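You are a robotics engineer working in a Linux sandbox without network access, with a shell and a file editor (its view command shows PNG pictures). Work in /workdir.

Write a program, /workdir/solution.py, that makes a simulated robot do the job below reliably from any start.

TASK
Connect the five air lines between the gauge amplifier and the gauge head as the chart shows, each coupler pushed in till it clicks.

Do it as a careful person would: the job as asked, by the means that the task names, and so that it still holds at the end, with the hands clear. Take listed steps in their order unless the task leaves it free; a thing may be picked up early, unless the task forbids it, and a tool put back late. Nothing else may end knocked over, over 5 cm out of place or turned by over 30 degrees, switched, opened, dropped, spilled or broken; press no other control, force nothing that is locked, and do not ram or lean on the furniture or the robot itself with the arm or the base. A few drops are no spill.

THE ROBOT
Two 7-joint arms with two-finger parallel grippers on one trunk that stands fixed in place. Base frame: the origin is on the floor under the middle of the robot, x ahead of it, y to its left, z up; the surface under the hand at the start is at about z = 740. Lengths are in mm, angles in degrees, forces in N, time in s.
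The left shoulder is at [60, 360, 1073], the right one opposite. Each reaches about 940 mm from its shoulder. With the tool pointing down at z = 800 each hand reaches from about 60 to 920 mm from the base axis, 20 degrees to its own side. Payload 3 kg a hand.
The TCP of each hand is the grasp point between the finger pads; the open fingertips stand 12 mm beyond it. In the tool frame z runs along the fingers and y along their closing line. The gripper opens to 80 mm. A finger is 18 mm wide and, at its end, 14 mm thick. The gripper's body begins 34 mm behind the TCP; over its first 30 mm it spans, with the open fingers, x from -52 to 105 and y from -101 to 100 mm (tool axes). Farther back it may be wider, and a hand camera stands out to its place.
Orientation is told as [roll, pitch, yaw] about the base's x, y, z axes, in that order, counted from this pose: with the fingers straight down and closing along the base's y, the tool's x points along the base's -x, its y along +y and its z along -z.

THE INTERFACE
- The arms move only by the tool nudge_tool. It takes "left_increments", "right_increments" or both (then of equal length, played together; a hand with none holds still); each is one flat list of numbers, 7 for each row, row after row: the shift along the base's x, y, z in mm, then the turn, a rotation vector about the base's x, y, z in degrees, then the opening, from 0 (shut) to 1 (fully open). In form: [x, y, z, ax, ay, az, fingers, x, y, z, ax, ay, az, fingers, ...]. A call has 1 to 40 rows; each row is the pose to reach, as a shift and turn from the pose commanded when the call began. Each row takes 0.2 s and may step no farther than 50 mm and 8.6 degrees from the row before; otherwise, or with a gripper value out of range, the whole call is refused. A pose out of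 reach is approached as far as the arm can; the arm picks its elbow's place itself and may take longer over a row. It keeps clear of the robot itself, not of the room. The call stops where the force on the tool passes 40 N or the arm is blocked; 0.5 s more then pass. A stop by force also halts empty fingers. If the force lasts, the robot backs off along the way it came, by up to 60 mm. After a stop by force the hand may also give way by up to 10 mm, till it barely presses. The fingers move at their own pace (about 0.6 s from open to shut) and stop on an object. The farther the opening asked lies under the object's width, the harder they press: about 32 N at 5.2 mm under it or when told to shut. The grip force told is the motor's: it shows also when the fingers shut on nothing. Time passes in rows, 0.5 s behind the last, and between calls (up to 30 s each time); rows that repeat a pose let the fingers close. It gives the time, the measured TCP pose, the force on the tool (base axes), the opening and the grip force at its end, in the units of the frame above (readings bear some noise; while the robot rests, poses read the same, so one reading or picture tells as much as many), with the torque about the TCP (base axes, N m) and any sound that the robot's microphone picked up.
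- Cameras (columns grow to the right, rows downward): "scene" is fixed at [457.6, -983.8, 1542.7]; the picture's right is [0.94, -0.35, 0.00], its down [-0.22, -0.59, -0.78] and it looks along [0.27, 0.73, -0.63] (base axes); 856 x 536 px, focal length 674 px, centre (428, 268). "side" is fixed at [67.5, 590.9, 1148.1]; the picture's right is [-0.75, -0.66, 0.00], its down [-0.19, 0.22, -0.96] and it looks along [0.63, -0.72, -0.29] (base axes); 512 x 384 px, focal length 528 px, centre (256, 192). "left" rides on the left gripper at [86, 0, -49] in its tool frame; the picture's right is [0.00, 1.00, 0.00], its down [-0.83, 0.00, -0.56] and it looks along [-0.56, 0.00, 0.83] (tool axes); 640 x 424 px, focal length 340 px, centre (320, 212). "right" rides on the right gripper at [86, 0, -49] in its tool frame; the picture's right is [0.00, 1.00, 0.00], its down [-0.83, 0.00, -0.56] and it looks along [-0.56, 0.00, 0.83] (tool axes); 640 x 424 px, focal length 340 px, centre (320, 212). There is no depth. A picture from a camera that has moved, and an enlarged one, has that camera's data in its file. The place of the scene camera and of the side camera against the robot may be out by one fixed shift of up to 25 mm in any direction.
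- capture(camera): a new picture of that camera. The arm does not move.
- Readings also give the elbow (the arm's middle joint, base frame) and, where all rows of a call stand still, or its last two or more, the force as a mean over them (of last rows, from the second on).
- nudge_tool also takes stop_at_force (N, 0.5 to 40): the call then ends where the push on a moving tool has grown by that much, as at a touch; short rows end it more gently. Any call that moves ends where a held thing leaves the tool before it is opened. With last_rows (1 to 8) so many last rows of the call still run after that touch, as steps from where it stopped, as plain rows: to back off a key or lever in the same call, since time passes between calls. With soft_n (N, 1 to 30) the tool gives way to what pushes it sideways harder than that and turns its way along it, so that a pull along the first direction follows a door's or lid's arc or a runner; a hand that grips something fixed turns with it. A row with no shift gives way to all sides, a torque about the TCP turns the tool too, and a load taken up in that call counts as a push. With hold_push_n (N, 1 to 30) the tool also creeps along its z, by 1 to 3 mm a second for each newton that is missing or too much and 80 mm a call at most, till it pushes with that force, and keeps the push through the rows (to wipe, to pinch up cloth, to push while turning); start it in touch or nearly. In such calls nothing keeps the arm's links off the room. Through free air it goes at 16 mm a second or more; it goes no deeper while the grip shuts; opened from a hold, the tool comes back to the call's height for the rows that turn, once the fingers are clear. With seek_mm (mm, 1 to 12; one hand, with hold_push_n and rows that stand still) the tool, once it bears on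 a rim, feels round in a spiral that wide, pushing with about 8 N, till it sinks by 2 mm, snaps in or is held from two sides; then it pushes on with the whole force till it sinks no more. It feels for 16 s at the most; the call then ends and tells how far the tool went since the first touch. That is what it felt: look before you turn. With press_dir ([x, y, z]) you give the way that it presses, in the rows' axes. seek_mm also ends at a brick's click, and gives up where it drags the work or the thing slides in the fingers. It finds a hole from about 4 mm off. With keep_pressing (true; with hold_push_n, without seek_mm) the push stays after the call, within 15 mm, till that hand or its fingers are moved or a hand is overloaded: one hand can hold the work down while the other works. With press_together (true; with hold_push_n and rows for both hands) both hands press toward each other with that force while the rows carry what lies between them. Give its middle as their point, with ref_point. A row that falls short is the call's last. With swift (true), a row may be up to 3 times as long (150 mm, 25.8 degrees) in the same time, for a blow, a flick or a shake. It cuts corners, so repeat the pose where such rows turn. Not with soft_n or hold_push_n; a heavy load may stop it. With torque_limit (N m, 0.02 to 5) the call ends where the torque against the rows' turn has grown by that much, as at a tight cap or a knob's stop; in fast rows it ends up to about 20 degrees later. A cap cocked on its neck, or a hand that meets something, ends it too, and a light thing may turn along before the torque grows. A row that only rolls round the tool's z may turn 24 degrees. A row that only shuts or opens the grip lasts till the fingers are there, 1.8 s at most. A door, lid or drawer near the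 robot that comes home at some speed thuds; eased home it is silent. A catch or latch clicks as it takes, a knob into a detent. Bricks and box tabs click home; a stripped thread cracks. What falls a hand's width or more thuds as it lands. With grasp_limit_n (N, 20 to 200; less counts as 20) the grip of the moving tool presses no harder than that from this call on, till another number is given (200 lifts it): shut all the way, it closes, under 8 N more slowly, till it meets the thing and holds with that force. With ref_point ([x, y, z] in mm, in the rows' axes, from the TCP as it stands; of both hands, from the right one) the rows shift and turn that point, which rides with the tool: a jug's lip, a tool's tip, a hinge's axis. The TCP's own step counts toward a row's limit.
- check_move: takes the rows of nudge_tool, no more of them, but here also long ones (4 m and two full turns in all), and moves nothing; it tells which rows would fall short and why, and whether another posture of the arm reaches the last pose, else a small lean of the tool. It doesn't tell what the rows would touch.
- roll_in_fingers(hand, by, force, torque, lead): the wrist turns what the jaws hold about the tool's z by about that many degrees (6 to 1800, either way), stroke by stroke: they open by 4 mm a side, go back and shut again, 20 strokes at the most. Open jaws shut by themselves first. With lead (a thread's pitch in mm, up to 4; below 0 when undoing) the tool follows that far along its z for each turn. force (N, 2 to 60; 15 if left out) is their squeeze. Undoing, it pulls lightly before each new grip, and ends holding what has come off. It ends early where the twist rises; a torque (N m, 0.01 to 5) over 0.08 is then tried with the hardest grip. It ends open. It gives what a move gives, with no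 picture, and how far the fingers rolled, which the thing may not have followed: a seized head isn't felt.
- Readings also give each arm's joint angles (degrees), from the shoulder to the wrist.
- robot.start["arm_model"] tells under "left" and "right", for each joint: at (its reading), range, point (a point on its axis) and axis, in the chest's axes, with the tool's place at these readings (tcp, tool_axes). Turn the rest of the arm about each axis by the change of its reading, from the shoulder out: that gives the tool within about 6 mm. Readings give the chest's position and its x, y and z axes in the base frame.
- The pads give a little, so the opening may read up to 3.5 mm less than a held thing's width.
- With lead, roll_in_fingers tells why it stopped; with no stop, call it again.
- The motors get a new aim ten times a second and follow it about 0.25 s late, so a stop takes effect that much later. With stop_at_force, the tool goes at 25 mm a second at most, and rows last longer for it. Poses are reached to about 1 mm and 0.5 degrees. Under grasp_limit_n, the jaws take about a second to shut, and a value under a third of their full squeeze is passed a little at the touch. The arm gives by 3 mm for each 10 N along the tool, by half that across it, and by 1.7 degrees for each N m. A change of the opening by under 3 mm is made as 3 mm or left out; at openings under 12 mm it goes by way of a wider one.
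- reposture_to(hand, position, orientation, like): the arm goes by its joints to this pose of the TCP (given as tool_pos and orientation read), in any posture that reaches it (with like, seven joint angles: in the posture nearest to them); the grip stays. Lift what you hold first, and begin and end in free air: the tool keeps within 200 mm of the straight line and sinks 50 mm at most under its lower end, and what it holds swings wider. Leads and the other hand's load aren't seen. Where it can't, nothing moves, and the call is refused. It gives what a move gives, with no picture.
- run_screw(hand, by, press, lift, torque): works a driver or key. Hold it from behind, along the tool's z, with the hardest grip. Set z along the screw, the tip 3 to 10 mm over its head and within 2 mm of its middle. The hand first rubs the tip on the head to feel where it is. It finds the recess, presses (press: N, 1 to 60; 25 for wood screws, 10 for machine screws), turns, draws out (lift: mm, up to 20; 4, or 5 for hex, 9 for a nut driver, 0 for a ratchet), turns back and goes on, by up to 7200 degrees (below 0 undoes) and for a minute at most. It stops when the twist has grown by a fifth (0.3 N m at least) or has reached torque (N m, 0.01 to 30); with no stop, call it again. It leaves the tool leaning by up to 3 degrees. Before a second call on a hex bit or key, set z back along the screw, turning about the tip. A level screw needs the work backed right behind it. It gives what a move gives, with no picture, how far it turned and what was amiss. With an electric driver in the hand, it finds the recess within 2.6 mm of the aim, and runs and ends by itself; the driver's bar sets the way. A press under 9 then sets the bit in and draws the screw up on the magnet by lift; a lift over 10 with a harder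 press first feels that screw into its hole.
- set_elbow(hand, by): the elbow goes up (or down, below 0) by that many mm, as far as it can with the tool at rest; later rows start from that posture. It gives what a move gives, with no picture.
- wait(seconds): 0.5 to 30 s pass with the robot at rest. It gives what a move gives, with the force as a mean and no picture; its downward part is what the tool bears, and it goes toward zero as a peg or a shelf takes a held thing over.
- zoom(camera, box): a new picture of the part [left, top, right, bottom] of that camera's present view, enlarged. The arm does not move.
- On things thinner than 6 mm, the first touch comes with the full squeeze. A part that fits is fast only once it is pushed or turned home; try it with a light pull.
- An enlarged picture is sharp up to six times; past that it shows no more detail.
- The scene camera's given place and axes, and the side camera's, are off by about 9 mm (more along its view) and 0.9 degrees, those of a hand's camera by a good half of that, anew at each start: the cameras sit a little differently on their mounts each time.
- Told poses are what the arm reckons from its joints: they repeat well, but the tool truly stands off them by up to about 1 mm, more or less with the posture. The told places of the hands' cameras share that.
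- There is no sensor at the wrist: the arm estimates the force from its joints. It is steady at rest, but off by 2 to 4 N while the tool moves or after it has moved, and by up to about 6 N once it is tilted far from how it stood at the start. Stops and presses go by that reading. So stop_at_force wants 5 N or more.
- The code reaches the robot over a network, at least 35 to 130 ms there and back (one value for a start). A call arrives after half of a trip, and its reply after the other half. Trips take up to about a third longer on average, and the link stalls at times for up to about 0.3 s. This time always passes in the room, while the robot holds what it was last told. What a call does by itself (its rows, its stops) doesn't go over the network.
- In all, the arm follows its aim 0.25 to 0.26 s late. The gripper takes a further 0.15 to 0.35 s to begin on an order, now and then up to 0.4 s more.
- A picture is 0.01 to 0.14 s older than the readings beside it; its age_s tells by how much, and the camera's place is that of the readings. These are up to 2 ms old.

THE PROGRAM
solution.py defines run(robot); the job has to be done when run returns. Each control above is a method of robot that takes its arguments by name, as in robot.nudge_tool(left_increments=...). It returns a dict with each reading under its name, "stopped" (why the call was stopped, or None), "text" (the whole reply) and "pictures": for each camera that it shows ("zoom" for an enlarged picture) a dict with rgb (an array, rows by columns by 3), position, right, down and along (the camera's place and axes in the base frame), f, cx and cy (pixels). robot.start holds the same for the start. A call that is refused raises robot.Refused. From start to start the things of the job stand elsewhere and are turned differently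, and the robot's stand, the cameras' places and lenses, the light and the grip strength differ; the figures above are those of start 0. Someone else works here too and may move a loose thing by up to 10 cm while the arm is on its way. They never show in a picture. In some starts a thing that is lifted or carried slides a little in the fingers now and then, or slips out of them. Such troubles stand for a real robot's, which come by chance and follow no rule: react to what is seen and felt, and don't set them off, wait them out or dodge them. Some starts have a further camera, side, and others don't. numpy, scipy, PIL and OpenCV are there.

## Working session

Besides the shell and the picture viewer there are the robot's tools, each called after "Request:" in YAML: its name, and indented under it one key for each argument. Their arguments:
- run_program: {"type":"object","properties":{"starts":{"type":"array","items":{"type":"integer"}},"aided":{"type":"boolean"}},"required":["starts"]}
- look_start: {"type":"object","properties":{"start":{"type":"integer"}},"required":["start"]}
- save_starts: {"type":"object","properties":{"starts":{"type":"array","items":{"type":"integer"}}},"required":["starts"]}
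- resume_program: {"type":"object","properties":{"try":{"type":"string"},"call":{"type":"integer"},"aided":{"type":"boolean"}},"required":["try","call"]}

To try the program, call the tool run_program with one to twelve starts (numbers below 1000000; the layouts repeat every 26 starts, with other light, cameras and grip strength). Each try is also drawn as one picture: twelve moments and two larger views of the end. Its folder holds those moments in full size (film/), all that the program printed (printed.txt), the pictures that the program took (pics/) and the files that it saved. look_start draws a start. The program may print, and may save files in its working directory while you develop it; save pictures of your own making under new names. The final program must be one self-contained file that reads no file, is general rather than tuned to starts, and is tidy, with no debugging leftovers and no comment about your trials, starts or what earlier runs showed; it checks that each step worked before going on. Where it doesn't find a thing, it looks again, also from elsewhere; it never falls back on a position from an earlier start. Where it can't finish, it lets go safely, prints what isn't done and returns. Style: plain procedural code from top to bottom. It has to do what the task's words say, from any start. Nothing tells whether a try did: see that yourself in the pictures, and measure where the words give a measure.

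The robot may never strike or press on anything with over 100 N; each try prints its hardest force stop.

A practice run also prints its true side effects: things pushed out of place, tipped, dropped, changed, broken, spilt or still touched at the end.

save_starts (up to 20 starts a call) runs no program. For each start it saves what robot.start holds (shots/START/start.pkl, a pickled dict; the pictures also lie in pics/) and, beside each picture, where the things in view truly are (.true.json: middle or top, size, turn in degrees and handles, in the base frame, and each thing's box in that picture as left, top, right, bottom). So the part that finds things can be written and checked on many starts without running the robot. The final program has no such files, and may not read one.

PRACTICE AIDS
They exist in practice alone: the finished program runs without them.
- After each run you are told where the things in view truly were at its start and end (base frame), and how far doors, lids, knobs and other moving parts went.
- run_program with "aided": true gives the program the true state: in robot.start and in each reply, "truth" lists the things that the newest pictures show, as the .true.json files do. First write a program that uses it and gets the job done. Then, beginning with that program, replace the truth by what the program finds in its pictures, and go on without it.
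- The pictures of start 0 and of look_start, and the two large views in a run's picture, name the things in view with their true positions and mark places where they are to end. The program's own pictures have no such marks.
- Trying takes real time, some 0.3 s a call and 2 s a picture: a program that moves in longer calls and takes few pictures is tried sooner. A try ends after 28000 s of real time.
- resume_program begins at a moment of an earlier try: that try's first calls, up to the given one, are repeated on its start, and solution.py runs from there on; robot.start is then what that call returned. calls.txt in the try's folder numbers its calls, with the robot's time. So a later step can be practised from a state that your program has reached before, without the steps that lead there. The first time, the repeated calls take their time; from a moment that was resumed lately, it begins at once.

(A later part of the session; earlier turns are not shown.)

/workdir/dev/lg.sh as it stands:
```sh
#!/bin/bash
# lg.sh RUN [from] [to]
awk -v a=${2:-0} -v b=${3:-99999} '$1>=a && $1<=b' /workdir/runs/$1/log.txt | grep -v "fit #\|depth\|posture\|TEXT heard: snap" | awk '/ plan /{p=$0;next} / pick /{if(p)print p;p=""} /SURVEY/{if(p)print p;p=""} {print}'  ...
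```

View /workdir/dev/v/c1.png

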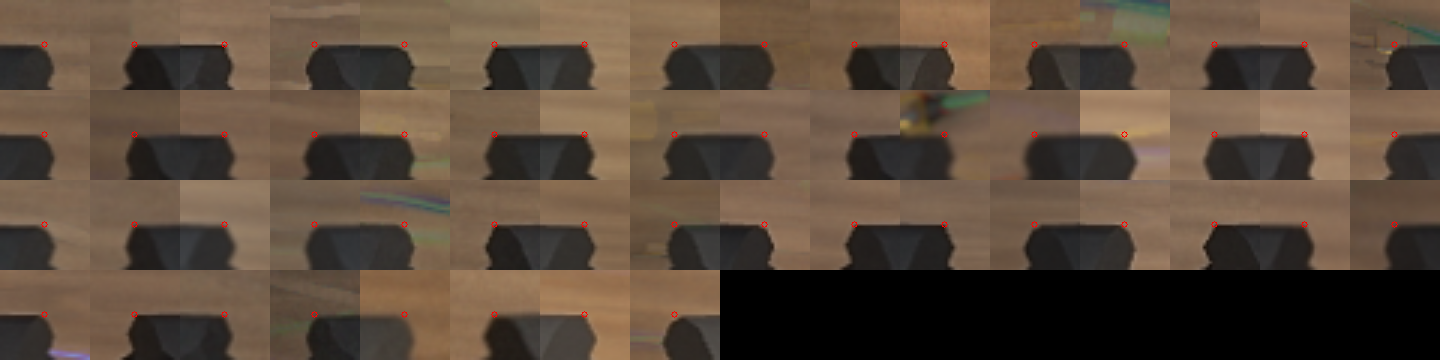

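```bash
cd /workdir && W=175 dev/lg.sh 025_start65 0 330 | grep -v "grip True\| port " | head -60
```

```text
 21.6 box amp True [779. 189.3 768.2] 2.3 -0.7
 35.8 box head True [767.7 -74.8 771.9] 0.8 -0.1
 39.6 chart [('b', 0, 2), ('r', 1, 4), ('y', 2, 0), ('g', 3, 3), ('w', 4, 1)]
 49.4 PUSHED head [785.7 -74.6 771.9]
 61.8 box head True [786.3 -74.8 768.1] 1.8 0.1
 64.6 SURVEY #1 call 49 0 in; b(743,255,97) b(784,-299,-82) g(586,258,89) g(553,-293,-97) r(544,354,82) r(509,-197,-97) w(618,414,89) w(608,-145,-90) y(698,-133,-90) y(728,424
 71.9 plan right sleeve rpy [ -0. -0. -80.] z 754.4 open 26 cost 6 direct
 77.0 pick blue width 13.7 z 753.8
 89.2 grip False 13.7 [-11.4 -0.2 5.7] -0.4/-8
 102.6 REGRIP 13.7 [ 819.4 -153.7 814.6]
 139.4 PLUG blue head True True
 143.0 SURVEY #8 call 84 1 in; b(738,258,119) g(586,259,89) g(553,-293,-97) r(541,354,89) r(509,-197,-97) w(618,414,89) w(608,-145,-90) y(696,-133,-90) y(728,424,82)
 143.0 plan None
 146.1 SURVEY #9 call 87 1 in; b(738,258,119) g(586,258,89) g(553,-293,-97) r(541,354,89) r(509,-197,-97) w(618,414,89) w(608,-145,-90) y(698,-135,-90) y(729,423,82)
 146.1 plan None
 149.2 SURVEY #10 call 90 1 in; b(738,258,119) g(586,258,89) g(553,-293,-97) r(509,-197,-97) r(542,354,89) w(608,-145,-90) w(618,414,89) y(698,-133,-90) y(729,424,82)
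 149.2 plan None
 152.2 SURVEY #11 call 93 1 in; b(738,258,119) g(586,258,89) g(553,-294,-97) r(509,-199,-97) r(544,352,82) w(608,-145,-90) w(618,414,89) y(698,-133,-90) y(729,424,82)
 152.2 plan None
 155.3 SURVEY #12 call 96 1 in; b(738,258,119) g(586,258,89) g(553,-295,-97) r(541,354,89) r(509,-197,-97) w(616,414,89) w(608,-145,-90) y(696,-133,-90) y(728,424,82)
 155.3 plan None
 158.3 SURVEY #13 call 99 1 in; b(738,258,119) g(586,259,89) g(553,-293,-97) r(541,354,89) r(509,-197,-97) w(618,414,89) w(608,-145,-90) y(698,-135,-90) y(728,424,82)
 166.3 plan right sleeve rpy [ 11. -16. -93.] z 759.7 open 26 cost 21 direct
 171.4 pick yellow width 13.4 z 759.5
 180.7 grip False 13.4 [-11.4 -0.2 11.4] -15.1/-15
 194.0 REGRIP 13.7 [816.9 -73.7 814.8]
 227.1 PLUG yellow head True True
 230.7 SURVEY #20 call 132 2 in; b(741,263,112) g(553,-293,-97) g(586,259,89) r(541,354,89) r(513,-198,-90) w(608,-145,-90) w(618,414,89) y(731,405,82)
 238.3 plan left sleeve rpy [ 0. -9. 88.] z 754.7 open 26 cost 0 direct
 243.3 pick yellow width 13.6 z 754.5
 281.9 PLUG yellow amp True True
 285.1 SURVEY #25 call 158 3 in; b(741,263,112) g(586,256,75) g(553,-294,-97) r(544,354,82) r(513,-199,-90) w(608,-145,-90) w(618,414,89)
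 289.7 plan left hose rpy [ 0. 0. 26.] z 752.8 open 16 cost 138 
 297.2 pick blue width 2.3 z 752.9
 307.5 LAID blue [578.6 58.9 784. ]
 310.9 SURVEY #27 call 171 3 in; b(728,218,52) g(553,-293,-97) g(587,255,75) r(541,354,89) r(509,-197,-97) w(608,-145,-90) w(616,414,89)
 318.4 plan left sleeve rpy [-0. -6. 89.] z 754.0 open 26 cost 0 direct
 323.5 pick white width 13.6 z 753.4
```

```bash
cd /workdir && W=175 dev/lg.sh 025_start59 0 400 | grep -v "grip True\| port " | head -80
```

```text
 22.2 box head True [ 704.4 -163. 772.6] -2.5 -0.7
 36.4 box amp True [727.7 100.1 767.4] -2.6 0.3
 40.3 chart [('b', 0, 2), ('r', 1, 4), ('y', 2, 0), ('g', 3, 3), ('w', 4, 1)]
 49.8 PUSHED head [ 722.4 -163.8 772.6]
 61.8 box head True [ 722.7 -164.3 772.7] -1.6 0.8
 71.0 PUSHED head [ 731.4 -164.2 772.6]
 83.1 box head True [ 734.9 -176. 772.3] 2.8 0.5
 86.2 SURVEY #1 call 62 0 in; b(700,320,82) b(601,-223,-105) g(641,179,82) g(622,-373,-97) r(469,224,89) r(480,-332,-90) w(567,163,105) w(692,-380,-82) y(779,-360,-75) y(719,1
 94.1 plan right sleeve rpy [-0. -0. 99.] z 754.6 open 26 cost 38 
 99.3 pick yellow width 13.8 z 754.5
 102.5 hold True [ 758.1 -343.1 784.4] [ 4.8 9.9 -10. ] 14.1
 104.1 hold True [ 745.7 -348.3 785.4] [ 8.4 14.1 -10.4] 14.1
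 113.1 hold True [ 575. -321.5 789. ] [ 9.6 10.2 -1.6] 13.9
 113.1 STOP call 75 stopped in row 8 (right hand): F changed by as much as was asked; the commanded [(([ 576.3, -322. , 758.8]), ([ 1.9, 2.6, -0.7]))]
 119.2 LAID yellow [ 574.4 -323.5 787.4]
 119.2 HAULED
 139.0 box head True [ 724.2 -172. 771.6] -0.4 0.4
 149.8 PUSHED head [ 731.4 -164.2 772.6]
 161.7 box head True [ 735.9 -174.5 768.2] 3.1 0.5
 164.7 SURVEY #4 call 106 0 in; b(700,320,82) b(602,-224,-105) g(641,179,82) g(624,-374,-90) r(469,224,89) r(480,-332,-90) w(568,162,105) w(693,-380,-82) y(568,-329,-112) y(71
 164.7 plan None
 168.3 SURVEY #5 call 109 0 in; b(700,320,82) b(601,-225,-105) g(641,179,82) g(622,-374,-90) r(469,224,89) r(482,-332,-90) w(567,163,105) w(693,-380,-82) y(568,-329,-112) y(71
 168.3 plan None
 171.9 SURVEY #6 call 112 0 in; b(700,320,82) b(601,-225,-105) g(640,179,89) g(624,-374,-90) r(469,224,89) r(482,-332,-90) w(567,163,105) w(693,-380,-82) y(568,-327,-112) y(71
 171.9 plan None
 175.6 SURVEY #7 call 115 0 in; b(700,320,82) b(602,-224,-105) g(641,179,82) g(622,-374,-90) r(470,224,89) r(482,-332,-90) w(568,162,105) w(693,-380,-82) y(571,-328,-105) y(71
 183.2 plan left sleeve rpy [-11. -5. 84.] z 758.5 open 26 cost 21 direct
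 188.4 pick green width 13.6 z 758.3
 197.1 grip False 13.6 [-8.7 -0.6 10.8] -5.1/-8
 209.9 REGRIP 14.1 [758.2 98.9 813.8]
 241.0 PLUG green amp True True
 244.3 SURVEY #14 call 149 1 in; b(699,320,82) b(602,-225,-105) g(622,-374,-90) r(469,224,89) r(482,-332,-90) w(567,163,105) w(693,-380,-82) y(568,-329,-112) y(720,176,82)
 251.9 plan right sleeve rpy [ -0. -6. -90.] z 754.4 open 26 cost 0 direct
 257.1 pick green width 13.8 z 754.5
 289.5 PLUG green head True True
 292.5 SURVEY #19 call 173 2 in; b(702,320,75) b(602,-224,-112) r(469,224,89) r(482,-333,-90) w(567,163,105) w(693,-380,-82) y(562,-331,-105) y(719,175,82)
 292.5 plan None
 295.7 SURVEY #20 call 176 2 in; b(699,320,82) b(602,-225,-112) r(469,224,89) r(480,-332,-90) w(568,162,105) w(693,-380,-82) y(562,-331,-105) y(719,175,82)
 304.3 plan right sleeve rpy [ -0. -12. -99.] z 754.4 open 26 cost 0 direct
 309.5 pick yellow width 13.8 z 755.0
 348.2 PLUG yellow head True True
 351.4 SURVEY #25 call 201 3 in; b(699,320,82) b(602,-226,-105) r(469,224,89) r(482,-332,-90) w(567,163,105) w(693,-380,-82) y(701,177,97)
 351.4 plan None
 354.8 SURVEY #26 call 204 3 in; b(699,320,82) b(603,-225,-105) r(469,224,89) r(480,-332,-90) w(567,163,105) w(693,-380,-82) y(701,177,97)
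 359.5 plan None
 359.5 pick yellow None
 362.7 SURVEY #28 call 209 3 in; b(699,320,82) b(602,-225,-112) r(469,224,89) r(480,-332,-90) w(567,163,105) w(693,-380,-82) y(701,177,97)
 370.3 plan left sleeve rpy [-0. -6. 79.] z 753.7 open 26 cost 1 direct
 375.6 pick blue width 13.8 z 753.5
```

```bash
cd /workdir && grep -h "passed its limit" runs/025*/log.txt | cut -c1-60,100-220; cat > dev/e1.sh <<'EOF'
#!/bin/bash
# e1.sh RUN colourletter from to : log with only that colour's couplers in the surveys
W=400 /workdir/dev/lg.sh $1 $3 $4 | grep -v "grip True\| port " | python3 -c "
import sys,re
for l in sys.stdin:
    l=l.rstrip()
    if 'SURVEY' in l: l=l.split(';')[0].replace('SURVEY ','S').replace(' call',' c')+' '+' '.join(re.findall(r'[$2]\([^)]*\)',l))
    print(l.replace('F changed by as much as was asked; the commanded','F').replace('stopped in ','')[:150])"
EOF
chmod +x dev/e1.sh; grep -n "posture blue gauge" runs/025_start57/log.txt | cut -c1-30 | tr '\n' ' '; grep -n "posture blue gauge" runs/025_start52/log.txt | cut -c1-12 | tr '\n' ' '; echo; dev/e1.sh 025_start57 b 80 400
```

```text
 593.1    STOP call 303 stopped in row 3 (right hand): the f N (the readings are from [(array([780.3, -60.3, 773.8]), array([-1.5,  0.5,  1.7]))]
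 436.6    STOP call 230 stopped in row 3 (left hand): the foN (the readings are from  [(array([739.3, -60.3, 774.6]), array([-1.4,  5.6,  2.7]))]
 457.2    STOP call 241 stopped in row 3 (left hand): the foN (the readings are from  [(array([742.7, -60.3, 774.6]), array([-2.5,  3.1,  1. ]))]
 549.8    STOP call 295 stopped in row 4 (right hand): the f N (the readings are from [(array([ 738.7, -216.5,  812.5]), array([-0.1,  1.9,  1.1]))]
 574.2    STOP call 309 stopped in row 1 (right hand): the f N (the readings are from [(array([ 708.8, -265.1,  765.6]), array([-1.3, -1. ,  1.4]))]
 691.7    STOP call 360 stopped in row 4 (right hand): the f N (the readings are from [(array([ 732.9, -216.5,  811.4]), array([ 0.5, -1.1,  1.4]))]
7:  68.4  posture blue gauge h 10:  72.0  posture blue gauge  13:  75.7  posture blue gauge  99: 298.3  posture blue gauge  194: 554.0  posture blue gauge 254: 723.5  posture blue gauge 264: 749.8  posture blue gauge 277: 780.9  posture blue gauge 83: 286.0  p 93: 317.9  p 102: 344.5   111: 368.2   211: 623.7   261: 751.2   
 88.7 STOP call 64 row 7 (left hand): F p [(([721.5, 129.9, 758.9]), ([ 0.9, -1.6, 1.4]))]
 87.3 plan left sleeve rpy [-11. -5. 90.] z 758.5 open 26 cost 21 direct
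 92.6 pick yellow width 13.6 z 759.0
 99.7 grip False 13.6 [-8.7 -0.2 10.7] -4.6/-8
 113.4 REGRIP 13.8 [828.4 162.5 815.8]
 148.2 PLUG yellow amp True True
 151.6 S#11 c 92 1 in b(703,-186,-105) b(834,354,75)
 159.3 plan right hex rpy [ 0. 19. -93.] z 755.7 open 26 cost 52
 164.5 pick yellow width 15.8 z 755.1
 173.7 LAID yellow [ 678.8 -360.2 784. ]
 177.9 S#14 c 106 1 in b(687,-186,-105) b(834,352,75)
 186.3 plan right sleeve rpy [ 0. -10. -102.] z 755.3 open 26 cost 0 direct
 191.7 pick yellow width 13.6 z 755.8
 235.7 PLUG yellow head True True
 238.9 S#19 c 133 2 in b(687,-184,-105) b(833,352,75)
 246.2 plan left sleeve rpy [ 0. -7. 72.] z 754.0 open 26 cost 0 direct
 251.4 pick blue width 13.6 z 754.2
 295.0 PLUG blue amp True True
 298.3 S#24 c 161 3 in b(667,-177,-112)
 306.9 plan left sleeve rpy [ 11. -2. -112.] z 758.1 open 26 cost 49
 312.1 pick blue width 13.6 z 758.0
 324.2 LAID blue [ 535.3 -212.9 788.2]
 328.5 S#27 c 175 3 in b(536,-231,-127)
 336.2 plan left sleeve rpy [ 0. -14. 82.] z 754.6 open 26 cost 1 direct
 341.5 pick white width 13.8 z 754.9
 380.6 PLUG white amp True True
 384.2 S#32 c 200 4 in b(536,-231,-127)
 392.3 plan right sleeve rpy [ 0. -5. -107.] z 754.9 open 26 cost 0 direct
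 397.6 pick white width 13.6 z 754.8
```

```bash
cd /workdir && ls && wc -l src/* && cat mk.sh && cat src/p1_core.py
```

```text
__pycache__
dev
mk.sh
pics
runs
shots
solution.py
src
start0
  296 src/p1_core.py
   74 src/p2_chart.py
  158 src/p3_coupler.py
  112 src/p4_motion.py
  127 src/p5_survey.py
  229 src/p6_grasp.py
  169 src/p7_plug.py
  173 src/p8_main.py
 1338 total
#!/bin/sh
cd /workdir; cat src/p*.py "$@" > solution.py; python3 -m py_compile solution.py
"""Connects five air lines between a gauge amplifier and a gauge head as a chart shows.

Lengths are in mm, angles in degrees and forces in N; places are in the base frame.
"""
from collections import Counter
from contextlib import suppress
from functools import lru_cache
from itertools import product
from types import SimpleNamespace as Record

import cv2
import numpy as np
from scipy.optimize import least_squares, linear_sum_assignment
from scipy.spatial import cKDTree
from scipy.spatial.transform import Rotation

HANDS = ("left", "right")
SIDE = {"left": 1, "right": -1}
UP = np.array([0.0, 0.0, 1.0])
TABLE = 740.0
CAMERA_PLACE = np.array([86.0, 0.0, -49.0])
CAMERA_SIGHT = np.array([-0.562, 0.0, 0.827])
EASY_POSTURE = [6, -6, 4, 111, 2, 83, 9]
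FINGERTIPS = np.array([[6.1, -39.9, 12.0], [6.1, 39.9, 12.0]])

PORT_PITCH = 44.0
PORT_HEIGHT = 28.0
BOX_WIDTH = 230.0
BOX_HEIGHT = 60.0
# Each box's blocks: from and to how far behind its face, half their width, their height.
BOX_BLOCKS = {"amplifier": [(0, 150, 115, 60), (105, 150, 115, 160)],
              "gauge head": [(0, 170, 115, 60), (110, 162, 26, 112)]}
RING_OUTER, RING_INNER = 10.2, 4.35

CHART_ROW = 43.6
CORNERS = np.array([[-1, -1], [1, -1], [1, 1], [-1, 1]])

# The sleeves' colours as log_colours gives them, less the table's.
COLOURS = {"blue": (-0.58, 0.67, 0.03), "red": (0.77, 0.11, -0.19), "yellow": (-0.05, -0.7, 0.22),
           "green": (-0.87, -0.28, -0.2), "white": (-0.18, 0.17, 0.62)}
LYING_HEIGHT = TABLE + 7.5
LINE_SPAN = 555.0
SEATED = 12.0
SLEEVE_GRIP, GRIP_HEIGHT = -11.5, 6.5
# The grips on a coupler: the part, how far from the middle and how much askew, the openings, the drawback.
COUPLER_HANDLES = [("sleeve", SLEEVE_GRIP, 0, (26, 21), 0), ("hex", 0, 0, (26, 21), 20), ("boot", -18, 0, (26, 21), 22),
                   ("hex", 10, 0, (26, 21), 25), ("body", -8, 25, (31,), 35), ("body", -8, -25, (31,), 35),
                   ("body", -8, 45, (42,), 48), ("body", -8, -45, (42,), 48)]
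# A pull on a hose that neither shifts a box nor draws a coupler out of its port.
GENTLE = 13.0


# ---------------------------------------------------------------- geometry

def changed(record, **fields):
    return Record(**{**vars(record), **fields})


def heading(yaw):
    return np.array([np.cos(np.radians(yaw)), np.sin(np.radians(yaw)), 0.0])


def bearing(vector):
    return np.degrees(np.arctan2(vector[1], vector[0]))


def wrap(angle):
    return (angle + 180) % 360 - 180


def unit(vector):
    return vector / np.linalg.norm(vector)


def turn(vector):
    return Rotation.from_rotvec(vector, degrees=True).as_matrix()


def tool_axes(roll=0.0, pitch=0.0, yaw=0.0):
    """The tool's axes, as columns, for an orientation as the robot tells it."""
    return Rotation.from_euler("xyz", [roll, pitch, yaw], degrees=True).as_matrix() @ np.diag([-1.0, 1.0, -1.0])


def tool_yaw(axes):
    return wrap(bearing(axes[:, 1]) - 90)


def circle(count):
    angles = np.linspace(0, 2 * np.pi, count, endpoint=False)
    return np.stack([np.cos(angles), np.sin(angles)], 1)


def port_place(box, index):
    """The mouth of a port; they are counted from 0 at the left."""
    return box.face + (2 - index) * PORT_PITCH * (heading(box.yaw + 90) + box.slope * UP)


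def frame(yaw):
    """Level axes, as columns: along a heading, to its left and up."""
    return turn(yaw * UP)


def blocks_of(box):
    """Solid blocks (origin, axes, lowest corner, highest corner) that make up a box."""
    foot = box.face - PORT_HEIGHT * UP
    return [(foot, frame(box.yaw), [near, -half, 0], [far, half, height])
            for near, far, half, height in BOX_BLOCKS[box.name]]


def clearance(points, blocks):
    """How near each set of points comes to the blocks; below zero if it reaches into one."""
    nearest = np.full(points.shape[:-2], np.inf)
    for origin, axes, low, high in blocks:
        local = (points - origin) @ axes
        nearest = np.minimum(nearest, np.maximum(low - local, local - high).max(-1).min(-1))
    return nearest


# ---------------------------------------------------------------- pictures

def make_view(picture, mount):
    """A picture with its camera's pose, corrected by the mount's shift and turn."""
    told = np.array([picture["right"], picture["down"], picture["along"]], float)
    return Record(picture=picture, rgb=picture["rgb"], focal=picture["f"],
                  middle=np.array([picture["cx"], picture["cy"]]) - 0.5,
                  eye=np.array(picture["position"], float) + mount[:3] @ told, axes=turn(-mount[3:]) @ told)


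def project(view, points):
    local = (points - view.eye) @ view.axes.T
    return view.middle + view.focal * local[..., :2] / np.maximum(local[..., 2:], 1.0)


def sample(view, image, points, border=cv2.BORDER_CONSTANT):
    """The image's values where the points appear; unless told otherwise, zero outside the picture."""
    pixels = project(view, points).astype(np.float32)
    rows = pixels.reshape(-1, pixels.shape[-2], 2)
    return cv2.remap(image, rows, None, cv2.INTER_LINEAR, None, border).reshape(pixels.shape[:-1] + image.shape[2:])


def grid(origin, down, right, downs, rights):
    """Points of a plane, laid out like the pixels of an image."""
    return origin + np.asarray(downs)[:, None, None] * down + np.asarray(rights)[None, :, None] * right


def log_colours(rgb):
    """Red and blue against green, and the brightness, all as logarithms."""
    red, green, blue = np.moveaxis(np.log(rgb.astype(np.float32) + 8), -1, 0)
    return np.stack([red - green, blue - green, (red + green + blue) / 3], -1)


def grey(view):
    return cv2.GaussianBlur(view.rgb.astype(np.float32).mean(2), (0, 0), 0.6)


def peak(image):
    """The row and column of an image's highest point, finer than a pixel."""
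    row, column = np.unravel_index(np.argmax(image), image.shape)
    place = []
    for line, at in ((image[:, column], row), (image[row], column)):
        before, top, after = np.pad(line, 1, "reflect")[at:at + 3]
        place.append(at + 0.5 * (after - before) / max(2 * top - before - after, 1e-9))
    return np.array(place)


# ---------------------------------------------------------------- the two boxes

def brassiness(rgb):
    smooth = cv2.GaussianBlur(rgb.astype(np.float32), (0, 0), 0.7)
    return (smooth[..., 0] + smooth[..., 1] - 2 * smooth[..., 2]) / (smooth.sum(2) + 90)


def find_port_rows(view):
    """Rough poses of the boxes whose five brass rings show in a picture, the clearest first."""
    brass = brassiness(view.rgb)
    brightness = view.rgb.astype(np.float32).sum(2)
    step = 2.0
    places = grid(np.array([0, 0, TABLE + PORT_HEIGHT]), heading(0), heading(90),
                  np.arange(560, 960, step), np.arange(-560, 560, step))
    spokes = circle(12) @ np.array([heading(90), UP])
    on = np.array([sample(view, brass, places + 7.3 * spoke) for spoke in spokes])
    off = np.array([sample(view, brass, places + 13.5 * spoke) for spoke in spokes])
    around = np.mean([sample(view, brightness, places + 7.3 * spoke) for spoke in spokes], 0)
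    holed = sample(view, brightness, places) < 0.9 * around
    rings = np.clip(np.sort(on - off, 0)[4], 0, 0.12) * holed
    rings = cv2.GaussianBlur(cv2.dilate(rings, np.ones((3, 3))), (0, 0), 1.0)
    rows = [(yaw, pitch) for yaw in np.arange(-45, 46, 1.5) for pitch in PORT_PITCH + np.arange(-3, 4, 1.5)]
    best, which = np.zeros_like(rings), np.zeros(rings.shape, int)
    for number, (yaw, pitch) in enumerate(rows):
        shifts = np.outer(np.arange(-2, 3), pitch / step * heading(yaw + 90)[:2])
        five = np.array([cv2.warpAffine(rings, np.array([[1, 0, y], [0, 1, x]]), rings.shape[::-1]) for x, y in shifts])
        vote = (five.mean(0) + five.min(0)) / 2
        which[vote > best] = number
        best = np.maximum(best, vote)
    found = []
    while best.max() > 0.085 and len(found) < 2:
        at = np.unravel_index(np.argmax(best), best.shape)
        box = Record(face=places[at], yaw=rows[which[at]][0], slope=0.0, score=best[at])
        between = np.array([port_place(box, index + 0.5) for index in range(4)])
        dark = np.median(sample(view, brightness, between)) < 0.75 * around[at]
        box.name = "gauge head" if dark else "amplifier"
        found.append(box)
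        best[np.linalg.norm(places - box.face, axis=2) < 200] = 0
    return found


def measure_ring(view, brass, place, yaw, reach):
    """Where the ring expected within reach of a place shows in the picture, or None."""
    step = 0.4
    across = heading(yaw + 90)
    half = np.arange(-32, 33) * step
    radius = np.hypot(*np.meshgrid(half, half))
    pattern = sum(sign * (radius - edge) * np.exp(-0.5 * ((radius - edge) / 0.8) ** 2) / radius.clip(1)
                  for sign, edge in ((-1.0, RING_OUTER), (0.6, RING_INNER)))
    spare = int(reach / step)
    span = np.arange(-32 - spare, 33 + spare) * step
    patch = sample(view, brass, grid(place, UP, across, span, span))
    match = cv2.matchTemplate(patch, (pattern - pattern.mean()).astype(np.float32), cv2.TM_CCORR)
    up, left = (peak(match) - spare) * step
    centre = place + up * UP + left * across
    spokes = circle(24) @ np.array([across, UP])
    hole, inner, rim, outside = sample(view, brass, centre + np.array([2.0, 6.0, 8.8, 11.6])[:, None, None] * spokes)
    whole = np.mean((rim - outside > 0.04) & (inner - hole > 0.025))
    pixel = project(view, centre)
    inside = np.all(pixel > 12) and np.all(pixel < np.array(view.rgb.shape[1::-1]) - 12)
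    return pixel if whole > 0.6 and inside and max(abs(up), abs(left)) < reach - step else None


def measure_rings(view, box, reach, indices=range(5)):
    """Sightings (picture, port, pixel) of a box's open ports."""
    glossy = box.name == "gauge head"
    brass = view.rgb[..., :2].astype(np.float32).sum(2) / 500 if glossy else brassiness(view.rgb)
    pixels = [(index, measure_ring(view, brass, port_place(box, index), box.yaw, reach)) for index in indices]
    return [(view.picture, index, pixel) for index, pixel in pixels if pixel is not None]


def tool_view(picture, mount):
    """A hand camera's picture with the camera's pose in the tool's axes."""
    right = np.array([0.0, 1.0, 0.0])
    return make_view({**picture, "position": CAMERA_PLACE, "right": right, "down": np.cross(CAMERA_SIGHT, right),
                      "along": CAMERA_SIGHT}, mount)


def find_fingertips(pictures):
    """The pixels of the fully open fingers' inner corners, from pictures with different parts of the table behind."""
    view = tool_view({**pictures[0], "rgb": np.median([picture["rgb"] for picture in pictures], 0)}, np.zeros(6))
    step, spare, pixels = 0.2, 105, []
    span = np.arange(-spare, spare + 60) * step
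    for corner in FINGERTIPS:
        ways = np.array([[-1.0, 0, 0], [0, np.sign(corner[1]), 0]])
        darker_ahead, darker_outward = np.gradient(-sample(view, np.sqrt(grey(view)), grid(corner, *ways, span, span)))
        end = cv2.blur(darker_ahead, (35, 1), anchor=(0, 0))[:2 * spare, 5:2 * spare + 5]
        pad = cv2.blur(darker_outward, (1, 45), anchor=(0, 0))[5:2 * spare + 5, :2 * spare]
        pixels.append(project(view, corner + (peak(end.clip(0) * pad.clip(0)) - spare) * step @ ways))
    return np.array(pixels)


def fit_box(box, sightings, mount, fingertips):
    """The box's pose and the camera's mount that explain the fingertips and rings seen from several sides."""
    def pose(x):
        return changed(box, face=x[:3], yaw=x[3], slope=x[4])

    def misses(x):
        out = [[(x[2] - TABLE - PORT_HEIGHT) / 6, (x[3] - box.yaw) / 6, x[4] / 0.03], x[5:] / [4, 4, 8, 0.6, 0.6, 0.6],
               (project(tool_view(sightings[0][0], x[5:]), FINGERTIPS) - fingertips).ravel() / 0.4]
        for picture, index, pixel in sightings:
            view, place = make_view(picture, x[5:]), port_place(pose(x), index)
            out.append((project(view, place) - pixel) * np.linalg.norm(place - view.eye) / view.focal / 0.3)
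        return np.concatenate(out)

    fit = least_squares(misses, np.r_[box.face, box.yaw, box.slope, mount], loss="soft_l1", x_scale="jac")
    return pose(fit.x), fit.x[5:], 0.3 * np.sqrt(np.mean(np.square(fit.fun[9:])))


def label_strip(view, box, spare, step):
    """The print along the front of a box's top, with a spare border around it."""
    half = 2.45 * PORT_PITCH + spare
    places = grid(box.face + (BOX_HEIGHT - PORT_HEIGHT) * UP, heading(box.yaw), heading(box.yaw - 90),
                  np.arange(2 - spare, 35 + spare, step), np.arange(-half, half, step))
    strip = np.log(sample(view, grey(view), places, cv2.BORDER_REPLICATE) + 30)
    width = 2 * int(4.5 / step) + 1
    ink = cv2.morphologyEx(strip if box.name == "gauge head" else -strip, cv2.MORPH_TOPHAT, np.ones((width, width)))
    return ink.clip(0, 0.7)


def follow_box(view, box):
    """Where a box stands now, told by the labels on its top; None if they don't show."""
    for spare, step, turns in ((140, 2.0, np.arange(-30, 31, 2)), (8, 1.0, np.arange(-2.5, 2.6, 0.5))):
        known = label_strip(box.portrait, box.portrait.box, 0, step)
        matches = [cv2.matchTemplate(label_strip(view, changed(box, yaw=box.yaw + by), spare, step),
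                                     known, cv2.TM_CCOEFF_NORMED) for by in turns]
        best = np.argmax([match.max() for match in matches])
        back, right = peak(matches[best]) * step - spare
        yaw = box.yaw + turns[best]
        box = changed(box, yaw=yaw, face=box.face + back * heading(yaw) + right * heading(yaw - 90))
    return box if matches[best].max() > 0.55 else None
```

```bash
cd /workdir && cat src/p3_coupler.py src/p4_motion.py
```

```text
# ---------------------------------------------------------------- couplers and hoses
# A coupler's own axes are: toward its tip, to its left, up. From its middle, the nipple
# reaches from 12 to 25, the hex from 2 to 12, the sleeve from -18 to 2, the boot from -25 to -18.

def open_table(view, blocks):
    """The pixels in which neither a block nor the hand's own fingers hide the table."""
    visible = np.ones(view.rgb.shape[:2], np.uint8)
    visible[int(view.middle[1] + 0.29 * view.focal):] = 0
    for origin, axes, low, high in blocks:
        corners = origin + np.array(list(product(*zip(low, high)))) @ axes.T
        cv2.fillConvexPoly(visible, cv2.convexHull(project(view, corners).clip(-9999, 9999).astype(np.int32)), 0)
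    return visible


def find_colours(view, blocks):
    """Adds to a view its colours against the table's, and each line colour's share in each pixel."""
    colours = log_colours(cv2.GaussianBlur(view.rgb, (0, 0), 0.7))
    view.open = open_table(view, blocks)
    places = grid(TABLE * UP, heading(0), heading(90), np.arange(440, 800, 6), view.eye[1] + np.arange(-220, 220, 6))
    seen = sample(view, view.open, places) > 0
    view.colours = colours - np.median(sample(view, colours, places)[seen] if seen.any() else colours[0], 0)
    view.shares = {}
    for name, colour in COLOURS.items():
        weights = np.float32([1, 1, 1 if name == "white" else 0.4])
        wanted, shown = np.float32(colour) * weights, view.colours * weights
        along = shown @ wanted / (wanted @ wanted)
        aside = np.linalg.norm(shown - along[..., None] * wanted, axis=2) / np.linalg.norm(wanted)
        view.shares[name] = np.clip(along - aside, 0, 1)
    return view


def coupler_likeness(view, colour, centres, axes):
    """How much the picture looks like a coupler of a colour at each pose, up to about 1."""
    def part(image, alongs, sides, height):
        own = np.array([[along, side, height] for along in alongs for side in sides])
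        return sample(view, image, centres[:, None] + own @ axes.transpose(0, 2, 1))

    share = view.shares[colour]
    stripes = part(share, (-15, -10, -5, -1), (-4.5, 0, 4.5), 4).reshape(-1, 4, 3).mean(1)
    sleeve = (stripes.mean(1) + stripes.min(1)) / 2
    flanks = part(share, (-21, -14, -8, -2), (-12, 12), 0).mean(1)
    boot = part(view.colours, (-23, -21), (-1.5, 1.5), 2).mean(1)
    brass = part(view.colours, (5, 9), (-4, 0, 4), 4).mean(1) + part(view.colours, (15, 19, 23), (0,), 1).mean(1)
    dark = np.clip(-boot[:, 2] / 0.7 + np.minimum(boot[:, 1], 0), 0, 1.2)
    glare = part(view.colours, (5, 9), (-4, 0, 4), 4)[..., 2].mean(1) * (colour != "white")
    golden = np.clip(np.maximum(-brass[:, 1] - abs(brass[:, 0]), glare - 0.3) / 0.5, 0, 1.2)
    hose = part(share, (-29, -33), (0,), 0).mean(1)
    return (sleeve - 0.6 * flanks) * (0.5 * dark + 0.3 * golden + 0.2 * hose)


def find_couplers(view, colour):
    """The couplers of a colour that lie on the table in a picture."""
    step = 2.0
    places = grid(LYING_HEIGHT * UP, heading(0), heading(90), np.arange(380, 960, step), np.arange(-760, 760, step))
    share = sample(view, view.shares[colour] * view.open, places)
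    blobs = cv2.GaussianBlur(share, (0, 0), 4.5 / step) - cv2.GaussianBlur(share, (0, 0), 15 / step)
    tops = np.argwhere((blobs == cv2.dilate(blobs, np.ones((9, 9)))) & (blobs > 0.24))
    trials = np.array(list(product(np.arange(0, 360, 7.5), np.arange(2, 13, 1.5), np.arange(-4.5, 5, 1.5))))
    axes = frame(trials[:, :1])
    shifts = axes[:, :, 0] * trials[:, 1:2] + axes[:, :, 1] * trials[:, 2:]
    found = []
    for row, column in sorted(tops, key=lambda at: -blobs[tuple(at)])[:25]:
        likeness = coupler_likeness(view, colour, places[row, column] + shifts, axes)
        best = likeness.argmax()
        found.append(Record(colour=colour, centre=places[row, column] + shifts[best], axes=axes[best],
                            likeness=likeness[best]))
    return [one for one in found if one.likeness > 0.3]


def apart(one, other):
    """Whether two sightings can be of different couplers."""
    return np.linalg.norm(one.centre - other.centre) > (60 if one.colour == other.colour else 14)


def distinct(couplers, counts):
    """The clearest of the sightings that lie at one place, and of those no more than each colour's count."""
    kept = []
    for one in sorted(couplers, key=lambda one: -one.likeness):
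        wanted = sum(other.colour == one.colour for other in kept) < counts[one.colour]
        if wanted and all(apart(one, other) for other in kept):
            kept.append(one)
    return kept


def outline(coupler, eye, in_hand):
    """The coupler's edges that show from an eye: points in its own axes, with a way across each edge."""
    sight = unit(eye - coupler.centre) @ coupler.axes
    tipward = np.array([1.0, 0.0, 0.0])
    side = unit(np.cross(tipward, sight))
    top = np.cross(side, tipward)

    def flank(first, last, sign):
        along, radius = np.linspace(first, last, 6).T
        return np.outer(along, tipward) + sign * np.outer(radius, side), np.tile(side, (6, 1))

    def arc(along, radius, first, last):
        angles = np.radians(np.linspace(first, last, 6))[:, None]
        spokes = np.cos(angles) * top + np.sin(angles) * side
        across = np.cross(np.cross(spokes, tipward), sight)
        return along * tipward + radius * spokes, across / np.linalg.norm(across, axis=1, keepdims=True)

    edges = []
    for sign in (-1, 1):
        edges += [arc(2, 7.5, 5 * sign, 45 * sign), flank((-24, 3.45), (-20, 4.45), sign),
                  arc(-18, 4.9 if sight[0] < 0.1 else 7.0, 5 * sign, 40 * sign)]
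        if in_hand:
            edges += [arc(-18, 4.9, 45 * sign, 70 * sign), arc(-18, 4.9, 75 * sign, 100 * sign),
                      arc(-25, 1.95, 5 * sign, 55 * sign), arc(-18, 6.5, 10 * sign, 90 * sign)]
        else:
            edges += [flank((-16, 7.5), (-9, 7.5), sign), flank((-7, 7.5), (1, 7.5), sign),
                      flank((3, 7.7), (11, 7.7), sign), flank((14, 3.0), (23, 3.0), sign)]
    return np.array(edges).transpose(1, 0, 2, 3)


def fit_coupler(coupler, views, spread, in_hand=False):
    """The pose near a guess whose outline best meets the pictures' edges.

    The spread tells how far the guess may be out: along its three axes, in tilt and in yaw.
    """
    def poses(trials):
        turns = turn(np.insert(trials[:, 3:], 0, 0, axis=1))
        return coupler.centre + trials[:, :3] @ coupler.axes.T, coupler.axes @ turns

    random = np.random.default_rng(0)
    mean, scatter = np.zeros(5), np.diag(np.square(spread))
    for width in (0.8, 0.4, 0.2) if in_hand else (1.4, 0.6):
        images = [cv2.GaussianBlur(log_colours(view.rgb), (0, 0),
                                   0.7 * width * view.focal / np.linalg.norm(coupler.centre - view.eye))
                  for view in views]
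        for _ in range(8):
            trials = random.multivariate_normal(mean, scatter, 300)
            centres, axes = poses(trials)
            contrast = 0
            for view, image in zip(views, images):
                points, across = outline(coupler, view.eye, in_hand)
                one, other = (sample(view, image, centres[:, None] + own.reshape(-1, 3) @ axes.transpose(0, 2, 1),
                                     cv2.BORDER_REPLICATE)
                              for own in (points + width * across, points - width * across))
                steps = (one - other).reshape(len(trials), *points.shape).mean(2)
                contrast += np.sqrt(np.linalg.norm(steps, axis=2) + 0.05).mean(1) / len(views)
            elite = trials[np.argsort(0.003 * np.square(trials / spread).sum(1) - contrast)[:30]]
            mean, scatter = elite.mean(0), np.cov(elite.T) + 0.3 * scatter
    centres, axes = poses(mean[None])
    return changed(coupler, centre=centres[0], axes=axes[0], contrast=contrast.max())


def find_hoses(view):
    """For each colour, the places on the table where a hose or a sleeve shows."""
    step = 1.5
    places = grid((TABLE + 3) * UP, heading(0), heading(90), np.arange(420, 900, step), np.arange(-660, 660, step))
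    seen = sample(view, cv2.erode(view.open, np.ones((5, 5))), places) > 0
    hoses = {}
    for colour, share in view.shares.items():
        ridges = cv2.morphologyEx(sample(view, share, places), cv2.MORPH_TOPHAT, np.ones((13, 13)))
        hoses[colour] = places[seen & (ridges > 0.3)]
    return hoses


# ---------------------------------------------------------------- moving and looking

def hand_pose(job, hand):
    return np.array(job.reading[hand + "_tool_pos"], float), tool_axes(*job.reading[hand + "_orientation"])


def hand_force(job, hand):
    return np.array(job.reading[hand + "_contact_force"], float)


def rotation_between(start, end):
    return Rotation.from_matrix(end @ start.T).as_rotvec(degrees=True)


def rows_through(start, poses, step):
    """Shifts and turns, counted from the start pose, that lead through the poses."""
    rows, (place, axes) = [], start
    for next_place, next_axes in poses:
        swing = rotation_between(axes, next_axes)
        count = int(np.ceil(max(np.linalg.norm(next_place - place) / step, np.linalg.norm(swing) / min(8, step), 0.1)))
        for part in np.arange(1, count + 1) / count:
            rows.append(np.r_[place + part * (next_place - place) - start[0],
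                              rotation_between(start[1], turn(part * swing) @ axes)])
        place, axes = next_place, next_axes
    return rows


def play(job, rows, **options):
    """Plays rows of shift and turn for one or both hands. False if the robot stopped them."""
    count = max(map(len, rows.values()))
    increments = {}
    for hand, own in rows.items():
        padded = list(own) + [own[-1]] * (count - len(own))
        increments[hand + "_increments"] = [float(x) for row in padded for x in (*row, job.opening[hand] / 80)]
    job.reading = job.robot.nudge_tool(**increments, **options)
    job.snaps += "snap" in job.reading["text"]
    return not job.reading["stopped"]


def move_hands(job, paths, step=45.0, rest=1, **options):
    """Moves each hand through its poses. False if the robot stopped on the way."""
    rows = {hand: rows_through(hand_pose(job, hand), poses, step) for hand, poses in paths.items()}
    count = max(map(len, rows.values())) + rest
    rows = {hand: own + [own[-1]] * (count - len(own)) for hand, own in rows.items()}
    for first in range(0, count, 40):
        part = {}
        for hand, own in rows.items():
            base = own[first - 1] if first else np.zeros(6)
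            part[hand] = [np.r_[row[:3] - base[:3], rotation_between(turn(base[3:]), turn(row[3:]))]
                          for row in own[first:first + 40]]
        if not play(job, part, **options):
            return False
    return True


def move(job, hand, *poses, **options):
    return move_hands(job, {hand: poses}, **options)


def set_opening(job, hand, opening):
    job.opening[hand] = opening
    play(job, {hand: [np.zeros(6)] * 4})
    return job.reading[hand + "_width"]


def look(job, hand):
    return make_view(job.robot.capture(camera=hand)["pictures"][hand], job.mount[hand])


def look_closer(job, hand, view, place, size):
    """An enlarged picture of what lies within a size of a place that the view shows."""
    height, width = view.rgb.shape[:2]
    half = np.clip(view.focal * size / np.linalg.norm(place - view.eye), 40, height / 2) * np.array([1.5, 1.0])
    middle = np.clip(project(view, place), half, np.array([width, height]) - half)
    box = [int(round(x)) for x in (*(middle - half), *(middle + half))]
    return make_view(job.robot.zoom(camera=hand, box=box)["pictures"]["zoom"], job.mount[hand])


def viewpoint(target, axes, distance):
    """The hand's pose from which its camera looks at a target."""
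    return target - axes @ (CAMERA_PLACE + distance * CAMERA_SIGHT), axes


def lookout(hand, ahead=0, outward=0):
    return np.array([550.0 + ahead, (270.0 + outward) * SIDE[hand], 1160.0]), tool_axes(pitch=8)


def parking(hand):
    return np.array([500.0, 450.0 * SIDE[hand], 1120.0]), tool_axes(pitch=8)


def rise(job, hand, height):
    """The pose straight above the hand's, at least at a height."""
    place, axes = hand_pose(job, hand)
    return place + max(height - place[2], 0) * UP, axes


def unwind(job, hand):
    """Brings an arm whose shoulder has wound itself up back to an easy posture."""
    if abs(job.reading[hand + "_joint angles"][0]) > 35:
        with suppress(job.robot.Refused):
            job.reading = job.robot.reposture_to(hand=hand, position=job.reading[hand + "_tool_pos"],
                                                 orientation=job.reading[hand + "_orientation"], like=EASY_POSTURE)


def in_reach(hand, place, axes):
    """Whether the arm is long enough for a pose, and its wrist turns far enough."""
    flange = place - 200 * axes[:, 2] - [60, 360 * SIDE[hand], 1073]
    wrist = flange - 88 * unit(flange - (flange @ axes[:, 2]) * axes[:, 2])
    return np.linalg.norm(wrist) < 707 and -150 < tool_yaw(axes) * SIDE[hand] < 128 + bearing(flange) * SIDE[hand]
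```

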